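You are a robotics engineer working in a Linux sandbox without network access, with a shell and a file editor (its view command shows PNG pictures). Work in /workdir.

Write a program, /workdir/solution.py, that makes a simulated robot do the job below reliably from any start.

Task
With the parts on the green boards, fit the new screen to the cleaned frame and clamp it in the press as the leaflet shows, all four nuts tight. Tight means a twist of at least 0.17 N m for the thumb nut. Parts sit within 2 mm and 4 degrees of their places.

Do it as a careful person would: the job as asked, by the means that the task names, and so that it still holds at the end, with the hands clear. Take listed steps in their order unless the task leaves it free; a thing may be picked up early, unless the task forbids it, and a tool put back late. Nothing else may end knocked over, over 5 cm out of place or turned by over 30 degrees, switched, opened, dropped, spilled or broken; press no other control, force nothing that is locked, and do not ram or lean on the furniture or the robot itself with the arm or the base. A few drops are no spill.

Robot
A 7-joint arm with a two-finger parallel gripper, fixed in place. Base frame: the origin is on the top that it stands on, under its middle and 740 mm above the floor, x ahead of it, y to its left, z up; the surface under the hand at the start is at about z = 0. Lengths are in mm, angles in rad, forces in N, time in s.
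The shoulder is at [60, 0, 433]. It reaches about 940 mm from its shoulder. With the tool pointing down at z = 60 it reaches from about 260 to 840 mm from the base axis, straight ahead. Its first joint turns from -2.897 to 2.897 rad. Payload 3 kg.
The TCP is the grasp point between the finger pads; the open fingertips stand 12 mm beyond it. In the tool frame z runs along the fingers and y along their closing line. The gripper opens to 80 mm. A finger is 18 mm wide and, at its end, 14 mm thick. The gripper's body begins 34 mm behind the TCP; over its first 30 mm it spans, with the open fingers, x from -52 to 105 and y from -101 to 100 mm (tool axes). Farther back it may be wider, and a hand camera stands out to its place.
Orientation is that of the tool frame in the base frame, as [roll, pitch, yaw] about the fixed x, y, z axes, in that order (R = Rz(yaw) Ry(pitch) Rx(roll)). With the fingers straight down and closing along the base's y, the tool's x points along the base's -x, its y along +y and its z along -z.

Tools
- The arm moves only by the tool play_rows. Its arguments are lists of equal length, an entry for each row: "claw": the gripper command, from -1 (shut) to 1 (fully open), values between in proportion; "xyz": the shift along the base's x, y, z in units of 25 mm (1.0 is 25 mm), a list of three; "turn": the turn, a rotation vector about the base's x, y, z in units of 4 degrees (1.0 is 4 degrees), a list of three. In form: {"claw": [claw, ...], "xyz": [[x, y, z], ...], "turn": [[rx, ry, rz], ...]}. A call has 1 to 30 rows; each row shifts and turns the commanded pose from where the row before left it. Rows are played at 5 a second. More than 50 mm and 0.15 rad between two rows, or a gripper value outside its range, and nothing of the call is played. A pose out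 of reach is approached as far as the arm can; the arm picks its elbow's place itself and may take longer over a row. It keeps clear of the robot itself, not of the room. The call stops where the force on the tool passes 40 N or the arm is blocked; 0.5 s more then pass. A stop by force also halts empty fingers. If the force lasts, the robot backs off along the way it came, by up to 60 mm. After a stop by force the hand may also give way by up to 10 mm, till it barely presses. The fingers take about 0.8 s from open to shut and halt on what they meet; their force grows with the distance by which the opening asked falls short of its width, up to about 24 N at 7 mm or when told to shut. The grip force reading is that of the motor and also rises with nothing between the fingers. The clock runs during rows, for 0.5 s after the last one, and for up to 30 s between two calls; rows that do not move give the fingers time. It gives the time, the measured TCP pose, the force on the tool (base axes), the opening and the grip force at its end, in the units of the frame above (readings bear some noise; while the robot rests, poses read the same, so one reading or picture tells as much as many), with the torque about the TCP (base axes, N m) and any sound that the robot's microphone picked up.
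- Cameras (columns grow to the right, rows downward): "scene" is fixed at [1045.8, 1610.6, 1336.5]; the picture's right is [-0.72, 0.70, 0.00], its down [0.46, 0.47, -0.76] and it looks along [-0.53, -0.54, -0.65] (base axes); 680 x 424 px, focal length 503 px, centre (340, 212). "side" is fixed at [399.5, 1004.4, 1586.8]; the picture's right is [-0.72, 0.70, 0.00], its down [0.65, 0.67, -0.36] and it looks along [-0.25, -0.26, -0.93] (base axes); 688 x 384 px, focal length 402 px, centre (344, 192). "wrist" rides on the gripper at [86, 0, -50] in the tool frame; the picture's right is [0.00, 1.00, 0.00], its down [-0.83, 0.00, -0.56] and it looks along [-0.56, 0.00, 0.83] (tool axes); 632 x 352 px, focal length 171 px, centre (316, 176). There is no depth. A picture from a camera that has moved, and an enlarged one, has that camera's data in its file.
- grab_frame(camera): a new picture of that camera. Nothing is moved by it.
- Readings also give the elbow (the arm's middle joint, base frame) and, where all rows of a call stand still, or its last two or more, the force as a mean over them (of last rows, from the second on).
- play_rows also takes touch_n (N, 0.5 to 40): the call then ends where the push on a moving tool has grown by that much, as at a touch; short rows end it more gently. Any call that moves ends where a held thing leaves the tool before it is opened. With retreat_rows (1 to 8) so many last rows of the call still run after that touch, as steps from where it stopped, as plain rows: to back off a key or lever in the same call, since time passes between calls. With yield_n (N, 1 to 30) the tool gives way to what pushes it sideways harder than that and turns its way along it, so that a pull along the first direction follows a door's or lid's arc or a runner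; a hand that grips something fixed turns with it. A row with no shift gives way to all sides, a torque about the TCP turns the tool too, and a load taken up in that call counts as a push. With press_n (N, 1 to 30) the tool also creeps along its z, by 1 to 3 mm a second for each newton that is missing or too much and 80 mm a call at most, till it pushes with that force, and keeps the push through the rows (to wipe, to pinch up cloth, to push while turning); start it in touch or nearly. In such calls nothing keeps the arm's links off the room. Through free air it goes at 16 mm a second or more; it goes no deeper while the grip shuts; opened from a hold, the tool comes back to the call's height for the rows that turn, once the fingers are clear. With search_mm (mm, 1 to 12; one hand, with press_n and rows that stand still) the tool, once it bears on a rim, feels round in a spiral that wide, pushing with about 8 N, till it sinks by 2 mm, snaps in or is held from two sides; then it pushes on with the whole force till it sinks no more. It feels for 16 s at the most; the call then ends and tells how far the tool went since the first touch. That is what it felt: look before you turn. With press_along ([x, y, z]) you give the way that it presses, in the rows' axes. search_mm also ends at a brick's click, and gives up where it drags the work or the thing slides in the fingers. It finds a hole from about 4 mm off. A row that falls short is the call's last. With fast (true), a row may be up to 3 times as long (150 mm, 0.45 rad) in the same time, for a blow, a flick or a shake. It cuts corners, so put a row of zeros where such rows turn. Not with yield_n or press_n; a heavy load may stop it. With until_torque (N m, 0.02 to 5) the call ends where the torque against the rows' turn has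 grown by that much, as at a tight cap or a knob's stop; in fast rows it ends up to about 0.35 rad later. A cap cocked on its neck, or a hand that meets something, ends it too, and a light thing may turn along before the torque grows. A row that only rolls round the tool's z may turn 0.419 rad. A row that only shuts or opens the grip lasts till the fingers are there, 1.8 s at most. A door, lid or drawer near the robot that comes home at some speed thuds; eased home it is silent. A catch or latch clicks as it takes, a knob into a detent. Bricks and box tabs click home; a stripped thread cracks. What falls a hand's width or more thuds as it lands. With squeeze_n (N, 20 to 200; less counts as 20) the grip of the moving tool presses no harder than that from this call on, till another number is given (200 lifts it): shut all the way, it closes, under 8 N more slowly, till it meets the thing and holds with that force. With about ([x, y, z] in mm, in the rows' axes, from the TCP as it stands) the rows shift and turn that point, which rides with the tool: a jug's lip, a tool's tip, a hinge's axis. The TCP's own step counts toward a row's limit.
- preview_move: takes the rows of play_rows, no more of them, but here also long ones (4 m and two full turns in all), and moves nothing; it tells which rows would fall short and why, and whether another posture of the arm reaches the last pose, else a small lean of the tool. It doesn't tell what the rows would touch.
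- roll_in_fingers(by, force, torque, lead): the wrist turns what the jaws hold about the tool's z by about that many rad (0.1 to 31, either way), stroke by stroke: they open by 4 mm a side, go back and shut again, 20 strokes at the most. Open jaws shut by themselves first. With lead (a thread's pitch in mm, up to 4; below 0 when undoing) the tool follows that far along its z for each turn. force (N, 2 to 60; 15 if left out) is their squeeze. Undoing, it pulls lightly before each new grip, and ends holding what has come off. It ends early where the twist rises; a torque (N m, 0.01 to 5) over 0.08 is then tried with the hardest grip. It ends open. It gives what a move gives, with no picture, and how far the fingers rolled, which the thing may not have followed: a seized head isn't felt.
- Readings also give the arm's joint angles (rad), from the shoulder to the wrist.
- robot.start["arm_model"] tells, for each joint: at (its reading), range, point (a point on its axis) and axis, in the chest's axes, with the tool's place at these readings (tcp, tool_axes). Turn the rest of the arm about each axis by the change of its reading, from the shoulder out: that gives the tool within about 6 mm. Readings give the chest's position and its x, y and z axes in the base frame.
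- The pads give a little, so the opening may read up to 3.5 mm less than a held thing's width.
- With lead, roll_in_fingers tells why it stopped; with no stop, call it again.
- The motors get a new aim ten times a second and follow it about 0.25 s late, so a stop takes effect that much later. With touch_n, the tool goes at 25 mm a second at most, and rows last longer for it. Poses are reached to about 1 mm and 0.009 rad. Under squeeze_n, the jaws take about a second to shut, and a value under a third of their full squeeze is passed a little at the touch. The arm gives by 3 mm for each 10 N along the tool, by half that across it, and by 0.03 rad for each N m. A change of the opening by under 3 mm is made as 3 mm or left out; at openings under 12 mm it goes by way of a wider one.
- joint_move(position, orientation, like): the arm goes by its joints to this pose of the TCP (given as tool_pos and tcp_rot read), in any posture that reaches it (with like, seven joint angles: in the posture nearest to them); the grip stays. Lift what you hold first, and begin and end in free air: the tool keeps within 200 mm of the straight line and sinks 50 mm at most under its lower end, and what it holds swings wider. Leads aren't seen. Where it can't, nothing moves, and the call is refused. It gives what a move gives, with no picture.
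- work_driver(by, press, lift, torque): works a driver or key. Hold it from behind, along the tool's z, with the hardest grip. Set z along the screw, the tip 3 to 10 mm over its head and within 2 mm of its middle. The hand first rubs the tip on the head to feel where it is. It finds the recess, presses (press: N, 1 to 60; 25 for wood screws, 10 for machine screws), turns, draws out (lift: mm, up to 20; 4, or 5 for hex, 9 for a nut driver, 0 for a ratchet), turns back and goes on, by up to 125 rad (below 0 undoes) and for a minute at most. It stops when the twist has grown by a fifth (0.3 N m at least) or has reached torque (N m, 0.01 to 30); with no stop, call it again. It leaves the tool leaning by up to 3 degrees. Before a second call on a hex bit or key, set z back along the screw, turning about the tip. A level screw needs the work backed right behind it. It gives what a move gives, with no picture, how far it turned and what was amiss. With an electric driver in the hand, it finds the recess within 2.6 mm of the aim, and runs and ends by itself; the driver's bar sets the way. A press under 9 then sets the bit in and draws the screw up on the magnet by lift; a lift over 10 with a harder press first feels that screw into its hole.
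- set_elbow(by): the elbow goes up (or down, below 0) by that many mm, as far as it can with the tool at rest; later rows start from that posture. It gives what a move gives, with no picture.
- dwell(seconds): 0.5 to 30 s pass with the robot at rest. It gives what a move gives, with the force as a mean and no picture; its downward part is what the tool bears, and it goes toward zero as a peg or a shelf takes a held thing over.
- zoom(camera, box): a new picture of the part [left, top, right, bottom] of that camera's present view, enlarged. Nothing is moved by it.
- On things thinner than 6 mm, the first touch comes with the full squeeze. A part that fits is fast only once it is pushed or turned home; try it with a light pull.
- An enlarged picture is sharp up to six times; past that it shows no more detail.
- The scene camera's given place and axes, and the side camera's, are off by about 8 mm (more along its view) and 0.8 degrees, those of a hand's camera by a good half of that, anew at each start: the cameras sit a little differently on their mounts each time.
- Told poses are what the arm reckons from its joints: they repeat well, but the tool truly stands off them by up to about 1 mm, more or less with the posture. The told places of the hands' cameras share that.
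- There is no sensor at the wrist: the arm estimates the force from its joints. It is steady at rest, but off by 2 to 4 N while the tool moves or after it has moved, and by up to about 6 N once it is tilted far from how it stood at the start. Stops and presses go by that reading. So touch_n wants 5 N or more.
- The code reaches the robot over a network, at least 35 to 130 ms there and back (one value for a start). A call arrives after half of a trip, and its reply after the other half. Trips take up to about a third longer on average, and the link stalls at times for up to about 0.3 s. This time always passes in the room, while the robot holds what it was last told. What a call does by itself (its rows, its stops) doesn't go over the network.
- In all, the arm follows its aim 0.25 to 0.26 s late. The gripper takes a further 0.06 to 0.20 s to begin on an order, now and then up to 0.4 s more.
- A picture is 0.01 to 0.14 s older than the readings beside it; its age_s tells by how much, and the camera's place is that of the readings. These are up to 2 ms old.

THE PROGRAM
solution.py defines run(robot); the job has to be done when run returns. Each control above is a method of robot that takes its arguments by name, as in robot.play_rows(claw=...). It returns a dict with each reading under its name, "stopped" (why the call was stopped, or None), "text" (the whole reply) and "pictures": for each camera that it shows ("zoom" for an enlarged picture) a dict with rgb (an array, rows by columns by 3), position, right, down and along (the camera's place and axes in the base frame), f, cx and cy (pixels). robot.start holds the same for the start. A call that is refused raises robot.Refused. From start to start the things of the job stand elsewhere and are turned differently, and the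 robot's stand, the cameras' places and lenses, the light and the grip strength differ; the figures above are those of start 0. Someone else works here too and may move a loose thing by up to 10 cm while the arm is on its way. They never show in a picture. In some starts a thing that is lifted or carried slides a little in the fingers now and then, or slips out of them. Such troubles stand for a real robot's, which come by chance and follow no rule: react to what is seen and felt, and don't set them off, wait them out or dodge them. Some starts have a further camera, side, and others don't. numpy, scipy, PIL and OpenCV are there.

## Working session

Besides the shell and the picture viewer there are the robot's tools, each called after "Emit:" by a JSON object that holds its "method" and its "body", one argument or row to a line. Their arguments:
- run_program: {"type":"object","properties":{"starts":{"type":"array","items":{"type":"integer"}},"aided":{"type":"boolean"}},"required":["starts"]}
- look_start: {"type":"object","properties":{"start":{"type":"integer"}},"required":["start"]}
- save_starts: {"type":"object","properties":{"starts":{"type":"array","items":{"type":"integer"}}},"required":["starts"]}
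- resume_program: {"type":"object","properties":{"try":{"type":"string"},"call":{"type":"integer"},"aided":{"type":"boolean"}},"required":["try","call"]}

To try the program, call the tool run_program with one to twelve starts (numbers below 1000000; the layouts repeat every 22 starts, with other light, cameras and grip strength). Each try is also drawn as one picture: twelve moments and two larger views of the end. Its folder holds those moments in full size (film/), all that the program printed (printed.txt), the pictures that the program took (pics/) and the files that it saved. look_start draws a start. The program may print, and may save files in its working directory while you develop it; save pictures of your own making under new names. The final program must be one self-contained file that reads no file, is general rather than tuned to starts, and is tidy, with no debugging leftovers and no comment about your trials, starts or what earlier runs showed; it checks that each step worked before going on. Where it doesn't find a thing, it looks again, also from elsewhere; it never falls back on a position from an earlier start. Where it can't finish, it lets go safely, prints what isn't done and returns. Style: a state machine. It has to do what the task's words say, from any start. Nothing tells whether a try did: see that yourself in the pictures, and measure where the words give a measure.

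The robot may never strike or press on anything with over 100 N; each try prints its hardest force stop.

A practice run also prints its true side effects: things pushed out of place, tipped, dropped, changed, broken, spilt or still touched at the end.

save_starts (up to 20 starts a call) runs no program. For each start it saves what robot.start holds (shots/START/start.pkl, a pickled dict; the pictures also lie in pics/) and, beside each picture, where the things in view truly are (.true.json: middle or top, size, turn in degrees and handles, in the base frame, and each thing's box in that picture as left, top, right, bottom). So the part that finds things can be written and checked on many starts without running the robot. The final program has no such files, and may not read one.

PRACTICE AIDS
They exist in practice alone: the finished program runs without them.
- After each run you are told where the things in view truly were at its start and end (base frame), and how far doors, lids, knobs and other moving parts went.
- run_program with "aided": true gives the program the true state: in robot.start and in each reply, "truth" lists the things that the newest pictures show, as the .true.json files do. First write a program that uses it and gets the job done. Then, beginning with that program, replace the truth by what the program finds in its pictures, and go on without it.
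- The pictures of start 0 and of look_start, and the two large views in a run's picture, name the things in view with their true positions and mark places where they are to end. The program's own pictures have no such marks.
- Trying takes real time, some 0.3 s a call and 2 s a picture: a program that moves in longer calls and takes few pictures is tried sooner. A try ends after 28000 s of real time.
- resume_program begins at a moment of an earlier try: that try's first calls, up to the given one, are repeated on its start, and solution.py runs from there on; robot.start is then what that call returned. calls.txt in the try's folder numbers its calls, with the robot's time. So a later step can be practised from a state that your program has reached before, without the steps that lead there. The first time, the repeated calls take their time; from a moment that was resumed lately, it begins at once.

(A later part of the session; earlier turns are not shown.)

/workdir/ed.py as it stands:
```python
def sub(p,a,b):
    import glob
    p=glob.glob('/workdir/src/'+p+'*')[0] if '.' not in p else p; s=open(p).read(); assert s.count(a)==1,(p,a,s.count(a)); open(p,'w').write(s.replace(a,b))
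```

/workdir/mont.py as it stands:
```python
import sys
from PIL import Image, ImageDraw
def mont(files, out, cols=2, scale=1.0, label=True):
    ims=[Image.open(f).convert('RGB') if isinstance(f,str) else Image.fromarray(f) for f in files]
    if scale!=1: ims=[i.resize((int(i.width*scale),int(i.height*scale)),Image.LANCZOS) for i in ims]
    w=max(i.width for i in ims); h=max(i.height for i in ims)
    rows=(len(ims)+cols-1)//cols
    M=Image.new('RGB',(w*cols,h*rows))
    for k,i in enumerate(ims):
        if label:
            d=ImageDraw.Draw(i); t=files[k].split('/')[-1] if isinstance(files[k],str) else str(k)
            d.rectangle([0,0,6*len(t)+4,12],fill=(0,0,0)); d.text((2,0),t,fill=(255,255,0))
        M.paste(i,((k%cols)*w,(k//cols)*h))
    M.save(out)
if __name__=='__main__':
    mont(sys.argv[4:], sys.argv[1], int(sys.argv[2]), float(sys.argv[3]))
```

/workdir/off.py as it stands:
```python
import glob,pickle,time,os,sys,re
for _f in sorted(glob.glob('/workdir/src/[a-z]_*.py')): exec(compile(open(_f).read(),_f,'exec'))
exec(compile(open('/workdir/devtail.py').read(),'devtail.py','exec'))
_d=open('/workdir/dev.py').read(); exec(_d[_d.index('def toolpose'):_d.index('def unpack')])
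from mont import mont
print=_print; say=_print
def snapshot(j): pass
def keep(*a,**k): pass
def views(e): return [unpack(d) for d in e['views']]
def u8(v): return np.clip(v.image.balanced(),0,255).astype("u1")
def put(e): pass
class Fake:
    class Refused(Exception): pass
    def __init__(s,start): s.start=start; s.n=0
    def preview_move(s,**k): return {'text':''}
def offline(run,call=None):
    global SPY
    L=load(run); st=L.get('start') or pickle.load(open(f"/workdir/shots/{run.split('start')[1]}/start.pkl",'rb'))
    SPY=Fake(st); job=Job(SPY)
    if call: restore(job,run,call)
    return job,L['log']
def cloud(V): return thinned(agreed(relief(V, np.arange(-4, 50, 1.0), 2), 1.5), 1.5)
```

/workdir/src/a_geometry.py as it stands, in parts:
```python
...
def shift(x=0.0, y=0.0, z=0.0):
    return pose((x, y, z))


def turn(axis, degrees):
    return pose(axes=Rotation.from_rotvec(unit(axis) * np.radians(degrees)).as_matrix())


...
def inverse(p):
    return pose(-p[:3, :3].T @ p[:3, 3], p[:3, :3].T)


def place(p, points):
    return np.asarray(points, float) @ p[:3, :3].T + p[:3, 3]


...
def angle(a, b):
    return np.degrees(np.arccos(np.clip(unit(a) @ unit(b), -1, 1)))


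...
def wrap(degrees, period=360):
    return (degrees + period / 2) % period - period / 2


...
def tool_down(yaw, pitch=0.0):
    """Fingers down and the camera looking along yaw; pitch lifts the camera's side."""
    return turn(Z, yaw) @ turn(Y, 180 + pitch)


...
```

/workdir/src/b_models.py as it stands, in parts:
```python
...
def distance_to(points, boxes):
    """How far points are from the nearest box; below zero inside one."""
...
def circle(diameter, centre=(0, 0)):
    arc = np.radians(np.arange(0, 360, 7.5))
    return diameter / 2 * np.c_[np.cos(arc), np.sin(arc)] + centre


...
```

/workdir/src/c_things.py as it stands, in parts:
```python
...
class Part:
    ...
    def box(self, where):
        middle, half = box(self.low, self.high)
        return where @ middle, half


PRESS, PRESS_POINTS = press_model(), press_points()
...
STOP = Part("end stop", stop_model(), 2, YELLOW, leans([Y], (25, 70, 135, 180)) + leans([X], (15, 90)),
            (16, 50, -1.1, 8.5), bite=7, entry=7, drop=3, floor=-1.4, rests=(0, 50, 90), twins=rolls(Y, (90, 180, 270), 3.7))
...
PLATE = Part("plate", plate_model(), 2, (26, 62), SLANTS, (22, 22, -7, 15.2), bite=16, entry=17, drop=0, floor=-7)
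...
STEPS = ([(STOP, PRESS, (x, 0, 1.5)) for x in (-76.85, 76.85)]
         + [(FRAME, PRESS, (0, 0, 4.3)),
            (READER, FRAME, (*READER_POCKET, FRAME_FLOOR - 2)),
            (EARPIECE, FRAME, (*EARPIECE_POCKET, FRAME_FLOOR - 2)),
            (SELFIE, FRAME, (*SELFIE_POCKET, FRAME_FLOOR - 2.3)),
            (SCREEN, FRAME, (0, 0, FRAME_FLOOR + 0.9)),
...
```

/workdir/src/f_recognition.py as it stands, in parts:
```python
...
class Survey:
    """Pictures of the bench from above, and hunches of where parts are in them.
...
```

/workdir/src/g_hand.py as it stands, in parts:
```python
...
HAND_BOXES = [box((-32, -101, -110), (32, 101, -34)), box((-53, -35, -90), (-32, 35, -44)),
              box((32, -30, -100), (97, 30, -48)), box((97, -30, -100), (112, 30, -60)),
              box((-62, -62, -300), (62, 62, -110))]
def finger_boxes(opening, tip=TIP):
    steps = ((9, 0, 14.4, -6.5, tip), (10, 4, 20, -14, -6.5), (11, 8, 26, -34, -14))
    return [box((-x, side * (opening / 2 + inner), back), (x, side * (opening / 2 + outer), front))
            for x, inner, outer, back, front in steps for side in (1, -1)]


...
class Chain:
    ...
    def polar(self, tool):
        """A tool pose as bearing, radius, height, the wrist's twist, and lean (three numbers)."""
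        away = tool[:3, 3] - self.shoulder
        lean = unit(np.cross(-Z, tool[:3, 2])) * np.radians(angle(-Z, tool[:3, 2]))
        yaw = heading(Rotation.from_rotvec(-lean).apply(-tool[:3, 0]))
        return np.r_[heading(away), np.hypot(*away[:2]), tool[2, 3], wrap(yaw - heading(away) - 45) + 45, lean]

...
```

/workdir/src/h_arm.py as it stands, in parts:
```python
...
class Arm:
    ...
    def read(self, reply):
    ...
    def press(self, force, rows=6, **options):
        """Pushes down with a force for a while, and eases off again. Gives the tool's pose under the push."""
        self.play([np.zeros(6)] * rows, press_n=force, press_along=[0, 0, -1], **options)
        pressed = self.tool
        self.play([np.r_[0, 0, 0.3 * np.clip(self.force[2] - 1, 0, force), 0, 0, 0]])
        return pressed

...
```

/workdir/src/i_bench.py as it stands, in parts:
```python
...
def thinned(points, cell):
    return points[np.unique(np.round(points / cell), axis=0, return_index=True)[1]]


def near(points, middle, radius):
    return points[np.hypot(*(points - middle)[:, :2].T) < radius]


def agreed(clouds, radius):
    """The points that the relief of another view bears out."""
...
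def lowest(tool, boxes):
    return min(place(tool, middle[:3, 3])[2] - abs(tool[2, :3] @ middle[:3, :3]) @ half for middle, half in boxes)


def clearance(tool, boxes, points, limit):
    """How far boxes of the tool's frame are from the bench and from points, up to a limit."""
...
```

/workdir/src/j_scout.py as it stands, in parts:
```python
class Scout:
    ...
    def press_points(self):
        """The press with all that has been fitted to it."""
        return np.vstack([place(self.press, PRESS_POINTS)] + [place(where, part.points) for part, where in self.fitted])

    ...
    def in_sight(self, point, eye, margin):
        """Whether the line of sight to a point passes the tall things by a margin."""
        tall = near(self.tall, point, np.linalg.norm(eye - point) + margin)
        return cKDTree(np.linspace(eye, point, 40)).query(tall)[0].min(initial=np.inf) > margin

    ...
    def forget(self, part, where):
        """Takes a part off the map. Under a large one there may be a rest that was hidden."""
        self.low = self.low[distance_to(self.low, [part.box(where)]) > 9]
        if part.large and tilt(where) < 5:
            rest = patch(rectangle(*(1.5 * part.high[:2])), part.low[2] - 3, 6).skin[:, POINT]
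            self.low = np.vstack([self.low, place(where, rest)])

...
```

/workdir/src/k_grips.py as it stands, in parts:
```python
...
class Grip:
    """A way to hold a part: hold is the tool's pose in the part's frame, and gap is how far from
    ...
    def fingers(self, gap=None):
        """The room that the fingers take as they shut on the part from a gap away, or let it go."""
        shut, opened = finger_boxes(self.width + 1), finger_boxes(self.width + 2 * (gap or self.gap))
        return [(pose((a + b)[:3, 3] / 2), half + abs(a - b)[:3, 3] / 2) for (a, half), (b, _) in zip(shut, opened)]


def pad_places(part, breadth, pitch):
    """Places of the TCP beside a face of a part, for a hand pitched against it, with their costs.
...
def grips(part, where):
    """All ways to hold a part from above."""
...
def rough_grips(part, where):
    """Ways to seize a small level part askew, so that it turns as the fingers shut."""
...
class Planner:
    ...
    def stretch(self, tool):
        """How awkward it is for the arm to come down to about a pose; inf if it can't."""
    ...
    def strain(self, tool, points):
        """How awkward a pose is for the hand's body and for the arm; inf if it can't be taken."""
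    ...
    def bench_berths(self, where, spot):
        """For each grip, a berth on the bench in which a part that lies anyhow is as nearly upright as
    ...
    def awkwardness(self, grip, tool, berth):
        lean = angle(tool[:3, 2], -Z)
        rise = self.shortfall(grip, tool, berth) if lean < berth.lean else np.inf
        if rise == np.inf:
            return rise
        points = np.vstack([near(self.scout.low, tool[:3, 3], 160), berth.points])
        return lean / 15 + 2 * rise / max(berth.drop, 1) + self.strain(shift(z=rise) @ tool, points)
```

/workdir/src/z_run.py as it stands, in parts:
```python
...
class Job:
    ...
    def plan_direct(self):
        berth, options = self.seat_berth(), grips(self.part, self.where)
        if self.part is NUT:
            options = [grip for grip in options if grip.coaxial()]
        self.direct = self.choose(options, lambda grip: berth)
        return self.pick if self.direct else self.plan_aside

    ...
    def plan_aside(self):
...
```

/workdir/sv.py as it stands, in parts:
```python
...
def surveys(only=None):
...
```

```bash
cd /workdir; cat > t.py <<'E'
exec(open('off.py').read())
import collections
def why(job, part, where, points, options):
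    P=job.planner; sc=job.scout
    bottom = place(where, part.points)[:, 2].min()
    floor = max(bottom, 0) + 0.6 if bottom < 8 else bottom - 2
    points = near(points, where[:3, 3], 160)
    points = points[(distance_to(points, [part.box(where)]) > 2.5) & (points[:, 2] > min(bottom, 5) + 2)]
    solid = near(sc.press_points(), where[:3, 3], 160)
    C=collections.Counter(); ok=[]
    for g in options:
        tool,f=where@g.hold,g.fingers()
        if lowest(tool,f)<floor: C['floor']+=1; continue
        if clearance(tool,f,solid,.3)<.3: C['solid']+=1; continue
        if lowest(tool,HAND_BOXES)<7: C['handlow']+=1; continue
        if P.stretch(tool)==np.inf: C['reach']+=1; continue
        tall=near(sc.tall,tool[:3,3],330)
        cl=[clearance(shift(z=r)@tool,HAND_BOXES,tall,20) for r in (0,30)]
        if cl[0]<6 or cl[1]<8: C['tall']+=1; ok.append(('tall',g,cl)); continue
        s=P.strain(tool,np.vstack([points,solid]))
        if s==np.inf: C['crowd']+=1; continue
        eye = place(tool @ shift(z=-25), sc.camera.mount[:3, 3])
        if not sc.in_sight(where[:3,3],eye,5): C['sight']+=1; ok.append(('sight',g,s)); continue
        C['ok']+=1; ok.append(('ok',g,s))
    print(C); return ok
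if __name__=='__main__':
  for run,call,part,li in (('048_start20',61,PLATE,1),('048_start56',99,STOP,8)):
    job,L=offline(run,call); e=L[li]; V=views(e); where=e['where']; pts=np.vstack([cloud(V),job.scout.low])
    print(run,e['tag'],where[:3,3],place(inverse(job.scout.press),where[:3,3]), where[:3,2]*100)
    t=time.time(); ok=why(job,part,where,pts,grips(part,where)+rough_grips(part,where)); print(time.time()-t)
    for k in ('ok','sight','tall'):
        for _,g,s in sorted([o for o in ok if o[0]==k],key=lambda o:(o[1].cost if k!='tall' else -min(o[2])))[:6]:
            T=where@g.hold; print(k,'%.1f'%g.cost,np.round(s,1),'lean %.0f'%angle(T[:3,2],-Z),job.arm.chain.polar(T)[:4], T[:3,2]*100)
E
python3 t.py
```

```text
048_start20 look plate [815.2 378.4  26.1] [288.8 -63.6  13.9] [15.0 10.8 98.3]
Counter({'reach': 13746, 'handlow': 252, 'floor': 84})
25.356114625930786
048_start56 look end stop [568.4 -23.6   8.8] [-220.0 -223.2   -3.6] [ -0.0   0.0 100.0]
Counter({'tall': 2654, 'reach': 32, 'ok': 2})
21.319993257522583
ok 4.7 0.0 lean 26 [ -2.4 499.3  23.5 -12.0] [ 42.5 -10.9 -89.9]
ok 5.7 0.0 lean 26 [ -2.4 499.3  23.5 -12.0] [ 42.5 -10.9 -89.9]
tall 4.4 [ 4.3 11.9] lean 26 [ -2.4 501.1  24.4 -12.0] [ 42.5 -10.9 -89.9]
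tall 5.4 [ 4.3 11.9] lean 26 [ -2.4 501.1  24.4 -12.0] [ 42.5 -10.9 -89.9]
tall 3.2 [ 4.0 10.8] lean 26 [ -2.5 501.7  23.1 -12.0] [ 42.5 -10.9 -89.9]
tall 4.2 [ 4.0 10.8] lean 26 [ -2.5 501.7  23.1 -12.0] [ 42.5 -10.9 -89.9]
tall 10.6 [4.0 3.8] lean 16 [ -3.7 504.4  24.7  64.2] [ 13.5  24.0 -96.1]
tall 9.4 [4.0 3.5] lean 16 [ -3.6 504.6  23.4  64.2] [ 13.5  24.0 -96.1]
```

```bash
cd /workdir; sed -n 1,60p src/c_things.py | cut -c1-160; sed -n 118,184p src/c_things.py | cut -c1-180; cat crop.py; cat > t2.py <<'E'
exec(open('off.py').read())
import matplotlib; matplotlib.use('Agg')
E
python3 -c "import matplotlib" 
```

```text
# ----------------------------------------------------------------------------------------------
# The things of the job. The press's frame lies on its top, with x along the arrow; a part's
# frame lies in its middle, with the axes that it has in the press.
# ----------------------------------------------------------------------------------------------

DARK, GLASS, NOT_GLASS, PALE, GREY, YELLOW, ORANGE, RED, GREEN, BLUE = range(10)


def corners(x, y):
    return [(x, y), (-x, y), (-x, -y), (x, -y)]


STUDS, STUD_HEIGHT = corners(52.2, 41.1), 33.0
PRESS_OUTLINE = rectangle(184.8, 108.6, 6)
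READER_POCKET, EARPIECE_POCKET, SELFIE_POCKET = (-43.9, 0), (57.9, -16), (57.9, 0)
FRAME_FLOOR, FRAME_RIM = 2.75, 3.9


def press_model():
    arrow = np.array([(0, -3), (8, -3), (8, -7.5), (18.5, 0), (8, 7.5), (8, 3), (0, 3)]) + (12.95, 44.2)
    model = mark(PRESS_OUTLINE, -1.06, 5, -1) + mark(arrow, 0, 2, 1) + patch(arrow, 0, 2, YELLOW)
    model += patch(rectangle(170, 70), 0, 12, DARK)
    for hole, stud in zip(corners(76.85, 15.05), STUDS):
        model += mark(circle(5.1, hole), 0, 2, -1) + mark(circle(4.1, stud), STUD_HEIGHT, 2)
    return model


def press_points():
    """The press as an obstacle."""
    model = patch(PRESS_OUTLINE, 0, 3) + wall(PRESS_OUTLINE, -12, 0.5, 2)
    for stud, rib in zip(STUDS, corners(31, 32.5)):
        model += wall(circle(6, stud), 0, STUD_HEIGHT, 1.5) + patch(circle(6, stud), STUD_HEIGHT, 1)
        model += patch(rectangle(18, 3, 0, rib), 6.3, 1)
    return model.skin[:, POINT]


def stop_model():
    model = solid(rectangle(16, 49.9, 2.2), -1.35, 8.5, 2, YELLOW) + core(7.2, 24.2, -0.8, 8.2)
    for y in (-15.05, 15.05):
        model += solid(circle(4.7, (0, y)), -7.6, -1.5, 1.5, GREY)
    return model


def frame_model():
    bay = [(-53.6, -23.15), (28.05, -23.15), (28.05, 23.15), (-53.6, 23.15),
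           (-53.6, 9.3), (-34.85, 9.3), (-34.85, -9.3), (-53.6, -9.3)]
    dark = [np.array(bay), rectangle(17.45, 47.4, 1.5, (40.8, 0)), rectangle(8.7, 11.5, 2, (57.7, 17.4))]
    pockets = [rectangle(11.4, 12.4, 0, READER_POCKET), rectangle(7.4, 13.4, 0, EARPIECE_POCKET),
               rectangle(9.4, 9.4, 0, SELFIE_POCKET)]
    sheet = rectangle(120.6, 52.4, 2.5, (2.7, 0))
    recess = rectangle(133.4, 57.4, 6.8)
    model = solid(rectangle(136, 60, 8.2), -4, FRAME_RIM, 4, holes=[recess]) + mark(recess, FRAME_RIM, 5, -1)
    model += mark(sheet, FRAME_FLOOR, 3, 1) + patch(sheet, FRAME_FLOOR, 4, PALE, holes=dark + pockets)
    model += patch(dark[0], FRAME_FLOOR, 9, DARK)
    return sum((mark(outline, FRAME_FLOOR, 2.5, -1) for outline in dark + pockets), model)


def lens_model(length, width, lens, height, colour):
    entry: how far above its seat it first meets something. drop: from how far it may be let go.
    floor: the height, from its seated middle, of what the fingertips would land on.
    rests: the tilts at which it stays put on the bench. home: what is around it in its own place.
    """

    def __init__(self, name, model, folds, sign, leans, body, bite, entry, drop, floor,
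                 rests=(0,), twins=(), home=None):
        self.name, self.model, self.folds, self.sign, self.leans = name, model, folds, sign, leans
        self.body, self.bite, self.entry, self.drop, self.floor = body, bite, entry, drop, floor
        self.rests, self.twins, self.home = rests, twins, home
        self.points = np.vstack([model.edges[:, POINT], model.skin[:, POINT]])
        self.low, self.high = self.points.min(0), self.points.max(0)
        self.radius = np.linalg.norm(self.points, axis=1).max()
        self.large, self.tiny, self.thin = self.radius > 50, self.radius < 10, body[3] - body[2] < 5
        self.round = not folds or (self.large and body[0] == body[1])

    def turns_at(self, rest, step):
        """The ways to lie at a tilt."""
        span = 360 if rest % 180 else 360 / self.folds if self.folds else 1
        return [turn(Z, yaw) @ turn(Y, rest) for yaw in np.arange(0, span, step)]

    def leaning_turns(self, step):
        return [turn(Z, yaw) @ lean for lean in self.leans for yaw in np.arange(0, 360, step)]

    def like_turns(self):
        return [turn(Z, yaw) for yaw in np.arange(0, 360, 360 / (self.folds or 24))]

    def box(self, where):
        middle, half = box(self.low, self.high)
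        return where @ middle, half


PRESS, PRESS_POINTS = press_model(), press_points()
SLANTS, TUMBLES = leans((X, Y), (8, -8)), leans((X, Y), (25, 50, 90)) + [turn(X, 180)]
STOP = Part("end stop", stop_model(), 2, YELLOW, leans([Y], (25, 70, 135, 180)) + leans([X], (15, 90)),
            (16, 50, -1.1, 8.5), bite=7, entry=7, drop=3, floor=-1.4, rests=(0, 50, 90), twins=rolls(Y, (90, 180, 270), 3.7))
FRAME = Part("frame", frame_model(), 1, (5, 30), SLANTS,
             (120, 60, -4, FRAME_RIM), bite=4.5, entry=10, drop=0, floor=-4.2, twins=[turn(Z, 180)])
READER = Part("fingerprint reader", lens_model(10.9, 11.9, 5.9, 2.1, ORANGE), 2, ORANGE, TUMBLES,
              (11, 12, -1.8, 2), bite=2.3, entry=4, drop=3.5, floor=2, rests=(0, 90), twins=[turn(Z, 90), turn(X, 180)])
EARPIECE = Part("earpiece", earpiece_model(), 2, (-1, 30), TUMBLES, (7, 13, -1.9, 1.9), bite=2.2, entry=4, drop=6, floor=2,
                rests=(0, 90), twins=[turn(X, 180)], home=board(7, 13, -2, 5))
SELFIE = Part("selfie camera", lens_model(8.7, 8.7, 6.5, 2.45, PALE), 4, (-1, 30), TUMBLES, (9, 9, -1.8, 2),
              bite=2.4, entry=4, drop=4.5, floor=2.3, rests=(0, 90), twins=[turn(X, 180)], home=board(9, 9, -2, 5))
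SCREEN = Part("screen", screen_model(), 1, (1, 30), SLANTS,
              (118, 57, -1, 1), bite=1.6, entry=1.2, drop=2.2, floor=0.25, twins=[turn(Z, 180)])
PAD = Part("pad", solid(rectangle(126, 52, 6), -2.4, 3.2, 4, RED), 2, RED, SLANTS,
           (112, 52, -3.2, 3.2), bite=4.5, entry=0, drop=0, floor=-3.4)
SLEEVE = Part("sleeve", sleeve_model(), 0, (9, 32), leans([Y], (25, 50, 70, 90)),
              (14, 14, -8, 8), bite=8, entry=33, drop=5, floor=-8, rests=(0, 90))
PLATE = Part("plate", plate_model(), 2, (26, 62), SLANTS, (22, 22, -7, 15.2), bite=16, entry=17, drop=0, floor=-7)
NUT = Part("thumb nut", nut_model(), 0, YELLOW, leans([Y], (20, 43, 65, 90, 135, 180)),
           (24.5, 24.5, -3.5, 7.5), bite=9, entry=9, drop=0, floor=-7.5, rests=(0, 90), twins=rolls(Y, [180], 2))
KINDS = (STOP, FRAME, READER, EARPIECE, SELFIE, SCREEN, PAD, SLEEVE, PLATE, NUT)

# The leaflet's steps: each part, what it is placed by (the press or the frame), and its seat there.
CROSSWISE = [STUDS[i] for i in (0, 2, 1, 3)]
STEPS = ([(STOP, PRESS, (x, 0, 1.5)) for x in (-76.85, 76.85)]
         + [(FRAME, PRESS, (0, 0, 4.3)),
            (READER, FRAME, (*READER_POCKET, FRAME_FLOOR - 2)),
            (EARPIECE, FRAME, (*EARPIECE_POCKET, FRAME_FLOOR - 2)),
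            (SELFIE, FRAME, (*SELFIE_POCKET, FRAME_FLOOR - 2.3)),
            (SCREEN, FRAME, (0, 0, FRAME_FLOOR + 0.9)),
            (PAD, FRAME, (0, 0, FRAME_FLOOR + 5.3))]
         + [(SLEEVE, PRESS, (*stud, 8)) for stud in STUDS]
         + [(PLATE, PRESS, (0, 0, 31))]
         + [(NUT, PRESS, (*stud, 31.5)) for stud in CROSSWISE])
exec(open('off.py').read())
# crop.py run:idx[:view] ... ; R=radius mm ; M=1 draws the model
ims=[]; R=float(os.environ.get('R',16))
for a in sys.argv[1:]:
    a=a.split(':'); e=load(a[0])['log'][int(a[1])]; part=PN.get(e['tag'].split(' ',1)[-1])
    w=load(a[0])['log'][int(a[3])]['where'] if len(a)>3 else e['where']
    for v in (views(e) if len(a)<3 or a[2]=='' else [views(e)[int(a[2])]]):
        c=v.project(w[:3,3]); r=R*v.scale(w[:3,3]); k=130/r
        M=np.array([[k,0,130-k*c[0]],[0,k,130-k*c[1]]]); im=cv2.warpAffine(u8(v),M,(260,260),flags=cv2.INTER_CUBIC)
        if os.environ.get('M') and part:
            for u in v.project(part.model.at(w).seen_from(v.eye)[0][:,POINT]): cv2.circle(im,tuple(int(x) for x in (M@np.r_[u,1])*16),12,(255,0,255),-1,cv2.LINE_AA,4)
        cv2.putText(im,f"{a[1]} {e['tag']}",(3,14),0,.45,(255,0,255),1); ims.append(im)
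mont(ims,'v/a.png',int(os.environ.get('C',5)),1,label=False)Traceback (most recent call last):
  File "<string>", line 1, in <module>
    import matplotlib
ModuleNotFoundError: No module named 'matplotlib'
```

View /workdir/runs/048_start56/film.png

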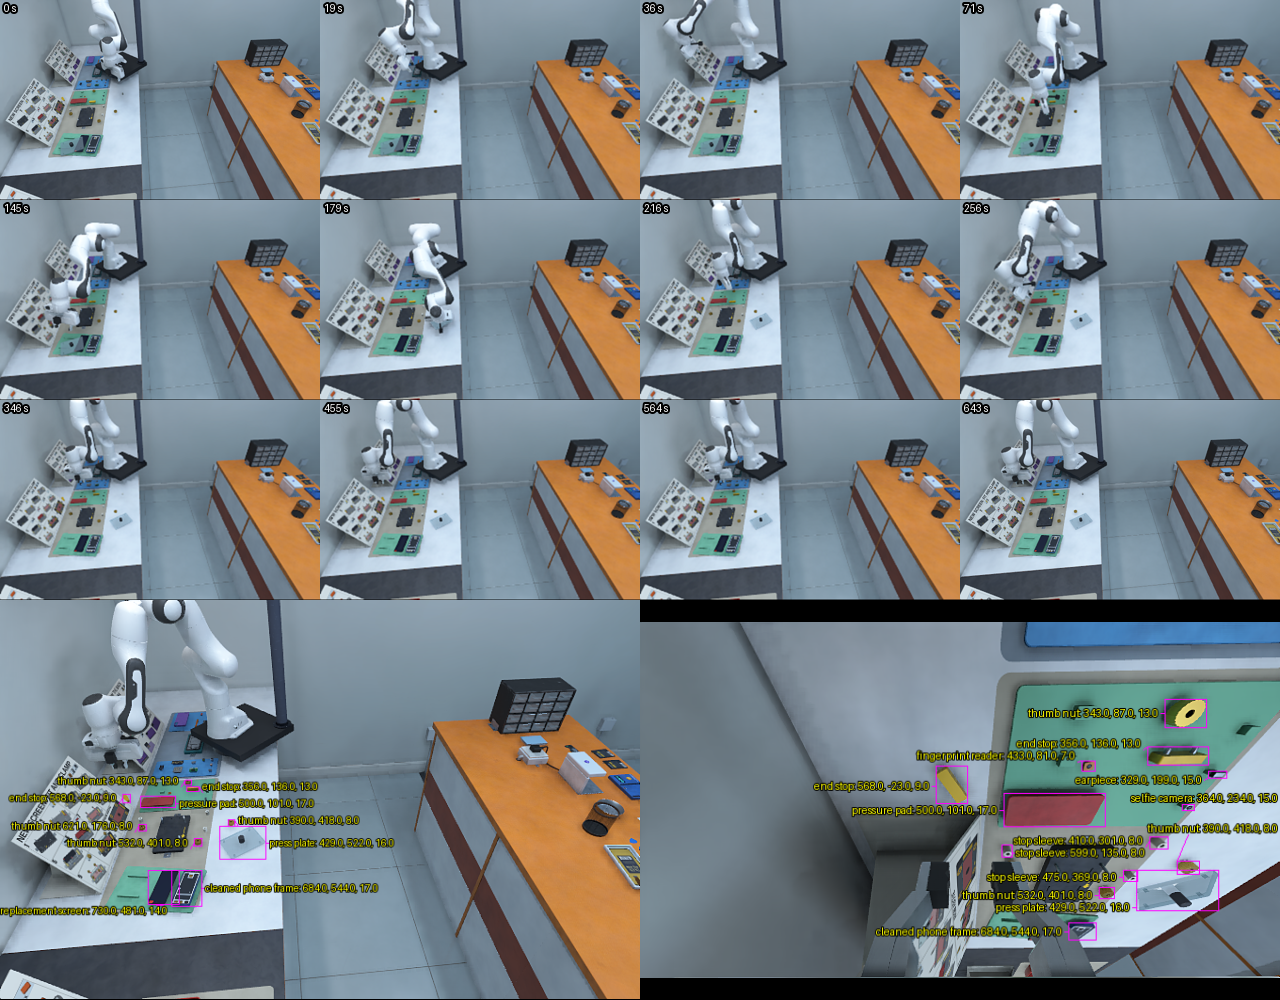

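```bash
cd /workdir; cat src/i_bench.py | sed -n 1,80p; cat > t2.py <<'E'
exec(open('off.py').read())
def plot(job, marks=(), name='v/a.png'):
    P=inverse(job.scout.press); T=place(P,job.scout.tall); im=np.full((1000,1000,3),255,'u1')
    def px(p): return (int(600+p[0]*.9), int(300-p[1]*.9))
    for p in place(P,job.scout.low): cv2.circle(im,px(p),0,(200,200,200),-1)
    for p in T[np.argsort(-T[:,2])]: cv2.circle(im,px(p),1,tuple(int(c) for c in cv2.applyColorMap(np.array([[np.clip(p[2]*.8,0,255)]],'u1'),cv2.COLORMAP_JET)[0,0]),-1)
    for m in marks: cv2.circle(im,px(place(P,m)),4,(255,0,255),-1)
    cv2.imwrite(name,im[100:800,50:950])
if __name__=='__main__':
    job,L=offline('048_start56',99); plot(job,[np.array([568.4,-23.6,8.8])])
E
python3 t2.py
```

```text
# ----------------------------------------------------------------------------------------------
# What stands on the bench, as points, and ways through the room that keep clear of it.
# ----------------------------------------------------------------------------------------------

STAND = box((-215, -145, 65), (155, 220, 105))


def thinned(points, cell):
    return points[np.unique(np.round(points / cell), axis=0, return_index=True)[1]]


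def near(points, middle, radius):
    return points[np.hypot(*(points - middle)[:, :2].T) < radius]


def agreed(clouds, radius):
    """The points that the relief of another view bears out."""
    trees = [cKDTree(cloud) for cloud in clouds]
    kept = []
    for cloud in clouds:
        near = sum(np.isfinite(tree.query(cloud, [3], distance_upper_bound=radius)[0][:, 0]) for tree in trees)
        kept.append(cloud[near >= 2])
    return np.vstack(kept)


def clusters(points, gap):
    """The points in groups that lie more than a gap apart."""
    pairs = cKDTree(points).query_pairs(gap, output_type="ndarray")
    links = coo_matrix((np.ones(len(pairs)), pairs.T), (len(points),) * 2)
    count, labels = connected_components(links, directed=False)
    return [points[labels == label] for label in range(count)]


def tall_things(points):
    """The outsides of leaflets and other large things, closed down to the bench."""
    hulls = [np.zeros((0, 3))]
    points = thinned(points[(points[:, 2] > 28) & (distance_to(points, [STAND]) > 25)], 5)
    for group in clusters(points, 12):
        if (group[:, 2] > 80).sum() > 100:
            hull = ConvexHull(np.vstack([group, group * (1, 1, 0)]), qhull_options="QJ")
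            low, high = hull.min_bound - 20, hull.max_bound + 20
            cells = np.mgrid[low[0]:high[0]:7, low[1]:high[1]:7, 20:high[2]:7].reshape(3, -1).T
            outside = np.full(len(cells), -np.inf)
            for face in hull.equations:
                outside = np.maximum(outside, cells @ face[:3] + face[3])
            hulls.append(cells[abs(outside) < 5])
    return np.vstack(hulls)


def back_wall(press, things):
    """The wall that runs along the bench, taken to be close behind the things that stand on it."""
    behind = place(inverse(press), things)[:, 1].min(initial=-300) - 45
    return place(press, grid(np.arange(-700, 600, 20), np.arange(20, 760, 20), behind).reshape(-1, 3)[:, [0, 2, 1]])


def box_skin(middle, half, step):
    outline = rectangle(2 * half[0], 2 * half[1])
    return place(middle, (wall(outline, -half[2], half[2], step) + patch(outline, half[2], step)).skin[:, POINT])


def robot_skin(shoulder):
    """The stand and the arm's foot."""
    return np.vstack([box_skin(*STAND, 8), wall(circle(150, shoulder[:2]), 105, shoulder[2] + 70, 12).skin[:, POINT]])


def lowest(tool, boxes):
    return min(place(tool, middle[:3, 3])[2] - abs(tool[2, :3] @ middle[:3, :3]) @ half for middle, half in boxes)


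def clearance(tool, boxes, points, limit):
    """How far boxes of the tool's frame are from the bench and from points, up to a limit."""
    bottom = lowest(tool, boxes)
    local = place(inverse(tool), points[points[:, 2] > bottom - limit])
    result = min(bottom, limit)
    for middle, half in boxes:
        near = local[(abs(local - middle[:3, 3]) < abs(middle[:3, :3]) @ half + limit).all(1)]
        result = distance_to(near, [(middle, half)]).min(initial=result)
    return result
```

View /workdir/v/a.png

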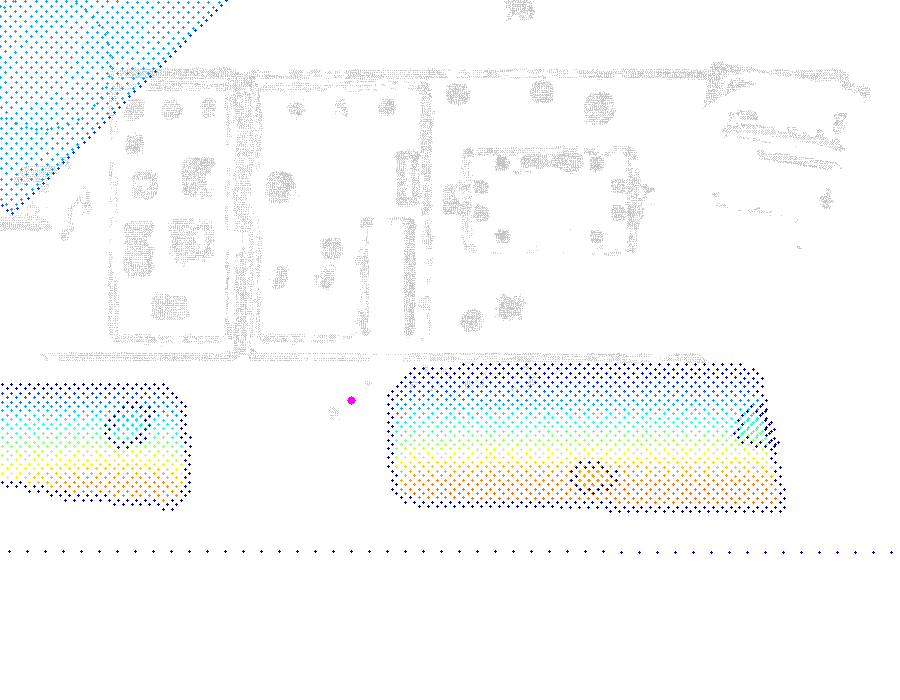

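```bash
cd /workdir; cat > e_.py <<'E'
from ed import sub
sub('k_', '''        pitches = (0, 8, -8, 16, -16, 26, -26, 35, -35)[:9 if part.round else 7]
''', '''        pitches = (0, 8, -8, 16, -16, 26, -26, 35, -35, 44, -44, 52, -52)[:13 if part.round else 7 if part.large else 9]
''')
sub('k_', '''        for yaw in (yaw for yaw in range(0, 360, 15) if 0 < abs(wrap(yaw, 90)) < (20 if part is STOP else 50)):
            width = np.ptp(place(turn(Z, -yaw), part.points)[:, 1])
            for (position, cost), pitch in ((p, pitch) for pitch in (0, 16, -16) for p in pad_places(part, min(part.body[:2]), pitch)):
                cost += 4 + abs(wrap(yaw, 90)) / 20 + abs(pitch) / 25
                found.append(Grip(part, tool_down(yaw, pitch) @ shift(*position), width, 2, cost))
''', '''        yaws = [yaw for yaw in range(0, 360, 15) if yaw % 90 and (part is not STOP or abs(wrap(yaw, 90)) < 20
                                                                  or abs(wrap(yaw, 180)) > 55)]
        for pitch in (0, 16, -16, 26, -26):
            for yaw, (position, cost) in itertools.product(yaws, pad_places(part, min(part.body[:2]), pitch)):
                width = np.ptp(place(turn(Z, -yaw), part.points)[:, 1])
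                cost += 4 + abs(wrap(yaw, 90)) / 20 + abs(pitch) / 25
                found.append(Grip(part, tool_down(yaw, pitch) @ shift(*position), width, 2, cost))
''')
E
python3 e_.py; cat > t3.py <<'E'
exec(open('off.py').read())
def attempt(run,call,part,li,park=False):
    job,L=offline(run,call); e=L[li]; V=views(e); job.part=part; job.where=where=e['where']; job.scout.forget(part,where)
    job.points=np.vstack([cloud(V),job.scout.low]); job.finder.left.append((part,where))
    st=[s for s in STEPS if s[0] is part][0]; job.seat=None if park else (job.scout.press if st[1] is PRESS else job.scout.frame)@shift(*st[2])
    t=time.time()
    try:
        s=job.plan_aside() if park else job.plan_direct()
        if s==job.plan_aside: s=job.plan_aside()
        T=where@job.grip.hold; print(run,s.__name__,'direct',job.direct,'polar',job.arm.chain.polar(T)[:4],'z',T[:3,2]*100,'clear',[clearance(shift(z=r)@T,HAND_BOXES,job.scout.tall,30) for r in (0,30)], 'low', lowest(job.grip.hold,job.grip.fingers()))
    except Trouble as x: print(run,x)
    print('%.0f s'%(time.time()-t)); return job
if __name__=='__main__':
    attempt('048_start20',61,PLATE,1,True); attempt('048_start56',99,STOP,8)
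E
python3 t3.py
```

```text
plan plate cost 6.4 w 22 gap 4 [2.4 4.8 3.9] lean 35 44
  spot [103.5 246.1 -12.2] tilt 0
048_start20 pick direct False polar [ 26.7 840.4  30.7 161.1] z [ 57.5  -1.4 -81.8] clear [np.float64(30.0), np.float64(30.0)] low -11.016414450197487
50 s
plan end stop cost 8.5 w 27.381006137117886 gap 2 [ 1.0  3.7 11.4] lean 26 26
  spot [-116.8  201.6  -12.4] tilt 0
048_start56 pick direct False polar [ -3.0 507.3  20.2  63.6] z [ 21.5  38.2 -89.9] clear [np.float64(7.7536345871259265), np.float64(8.008132610990717)] low -3.2822030844439016
37 s
```

```bash
cd /workdir; cat > e_.py <<'E'
from ed import sub
sub('k_', '''                    cost += (abs(lean) + 2 * roll) / 25
                    found += [Grip(part, hold, width, 4, cost), Grip(part, hold, width, 2, cost + 1)]
''', '''                    cost += (abs(lean) + 2 * roll) / 25
                    if part is not PLATE or lowest(hold, finger_boxes(width)) > PLATE.floor + 0.5:
                        found += [Grip(part, hold, width, 4, cost), Grip(part, hold, width, 2, cost + 1)]
''')
E
python3 e_.py; cat > t4.py <<'E'
exec(open('t3.py').read().split("if __name__")[0]); exec(open('t.py').read().split("if __name__")[0].replace("exec(open('off.py').read())",""))
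def around(job,e):
    sc=job.scout; middle,reach,_=e['args']; sc.surveys.append(Survey(views(e),middle,reach,True))
    fresh = near(thinned(agreed(sc.surveys[-1].clouds, 2.5), 2), middle, reach)
    sc.low = np.vstack([sc.low[np.hypot(*(sc.low - middle)[:, :2].T) > reach], fresh])
job,L=offline('048_start56',99); print([e['tag'] for e in L[:12]]); around(job,L[7])
part=STOP; e=L[8]; where=e['where']; pts=np.vstack([cloud(views(e)),job.scout.low])
ok=why(job,part,where,pts,grips(part,where)+rough_grips(part,where))
for _,g,s in sorted([o for o in ok if o[0]=='ok'],key=lambda o:o[1].cost)[:12]:
    T=where@g.hold; b=job.planner.bench_berths(where,job.scout.press@shift(-116.8,201.6,-12.4))(g)
    print('%.1f'%g.cost,np.round(s,1),g.width,g.hold[:3,3],'lean %.0f'%angle(T[:3,2],-Z),job.arm.chain.polar(T)[:4], [round(clearance(shift(z=r)@T,HAND_BOXES,job.scout.tall,30),1) for r in (0,30)], np.round([job.planner.awkwardness(g,goal@g.hold,b) for _,goal in b.poses],1))
E
python3 t4.py & python3 -c "
exec(open('t3.py').read().split('if __name__')[0]); attempt('048_start20',61,PLATE,1,True)"; wait
```

```text
plan plate cost 6.7 w 22 gap 4 [ 1.0  2.1 12.3] lean 35 44
  spot [103.5 246.1 -12.2] tilt 0
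048_start20 pick direct False polar [ 26.7 844.7  38.5 161.2] z [ 57.5  -1.4 -81.8] clear [np.float64(30.0), np.float64(30.0)] low -2.587301383176065
47 s
['survey', 'look plate', 'pre plate', 'around', 'look end stop', 'pre end stop', 'look end stop', 'around', 'look end stop', 'look end stop', 'look end stop', 'look end stop']
Counter({'tall': 3848, 'reach': 160, 'handlow': 92, 'ok': 56, 'floor': 8})
4.7 0.0 50 [ 9.8 -0.0 14.7] lean 26 [ -2.4 499.3  23.5 -12.0] [np.float64(6.2), np.float64(13.1)] [2.9 4.8 3.5 1.7 inf 4.2 1.7 1.7]
5.7 0.0 50 [ 9.8 -0.0 14.7] lean 26 [ -2.4 499.3  23.5 -12.0] [np.float64(6.2), np.float64(13.1)] [2.9 4.8 3.5 1.7 inf 4.2 1.7 1.7]
6.6 0.0 27.381006137117886 [ 1.0  3.7 11.4] lean 26 [ -3.0 507.3  20.2  63.6] [np.float64(7.8), np.float64(8.0)] [4.1 2.2 inf inf 4.4 1.7 2.3 4.2]
6.7 0.0 27.381006137117886 [ 1.4  5.4 10.6] lean 26 [ -3.2 506.5  19.3  63.8] [np.float64(9.6), np.float64(9.6)] [4.1 2.2 inf inf inf 1.7 2.3 4.2]
6.9 0.0 27.381006137117886 [ 1.3  4.7 13.7] lean 26 [ -3.1 506.8  22.4  63.7] [np.float64(9.1), np.float64(9.3)] [4.1 2.2 inf inf 2.4 1.7 2.3 4.2]
7.1 0.0 27.381006137117886 [1.9 7.1 9.7] lean 26 [ -3.4 505.7  18.5  64.0] [np.float64(11.5), np.float64(11.4)] [4.1 2.2 inf inf inf 1.7 2.3 4.2]
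7.1 0.0 27.381006137117886 [ 1.7  6.4 12.8] lean 26 [ -3.3 506.0  21.5  63.9] [np.float64(10.7), np.float64(11.1)] [4.1 2.2 inf inf 2.9 1.7 2.3 4.2]
7.3 0.0 37.195894683899496 [ 1.0  1.7 12.3] lean 26 [ -2.8 507.6  21.1  48.4] [np.float64(13.5), np.float64(13.7)] [4.7 2.8 1.7 inf inf 1.7 1.7 3.6]
7.4 0.0 37.195894683899496 [ 1.9  3.3 11.4] lean 26 [ -3.0 506.4  20.2  48.5] [np.float64(15.2), np.float64(15.4)] [4.7 2.8 1.9 inf inf 1.7 1.8 3.6]
7.5 0.0 37.195894683899496 [ 2.8  4.8 10.6] lean 26 [ -3.1 505.2  19.3  48.7] [np.float64(17.1), np.float64(17.1)] [4.7 2.8 2.4 inf inf 1.7 2.5 3.6]
7.6 0.0 37.195894683899496 [ 2.4  4.2 13.7] lean 26 [ -3.0 505.7  22.4  48.6] [np.float64(16.5), np.float64(16.6)] [4.7 2.8 1.7 inf inf 1.7 1.7 3.6]
7.7 0.0 27.381006137117886 [ 2.2  8.2 11.9] lean 26 [ -3.5 505.2  20.7  64.1] [np.float64(12.4), np.float64(12.7)] [4.1 2.2 inf inf 3.1 1.7 2.3 4.2]
```

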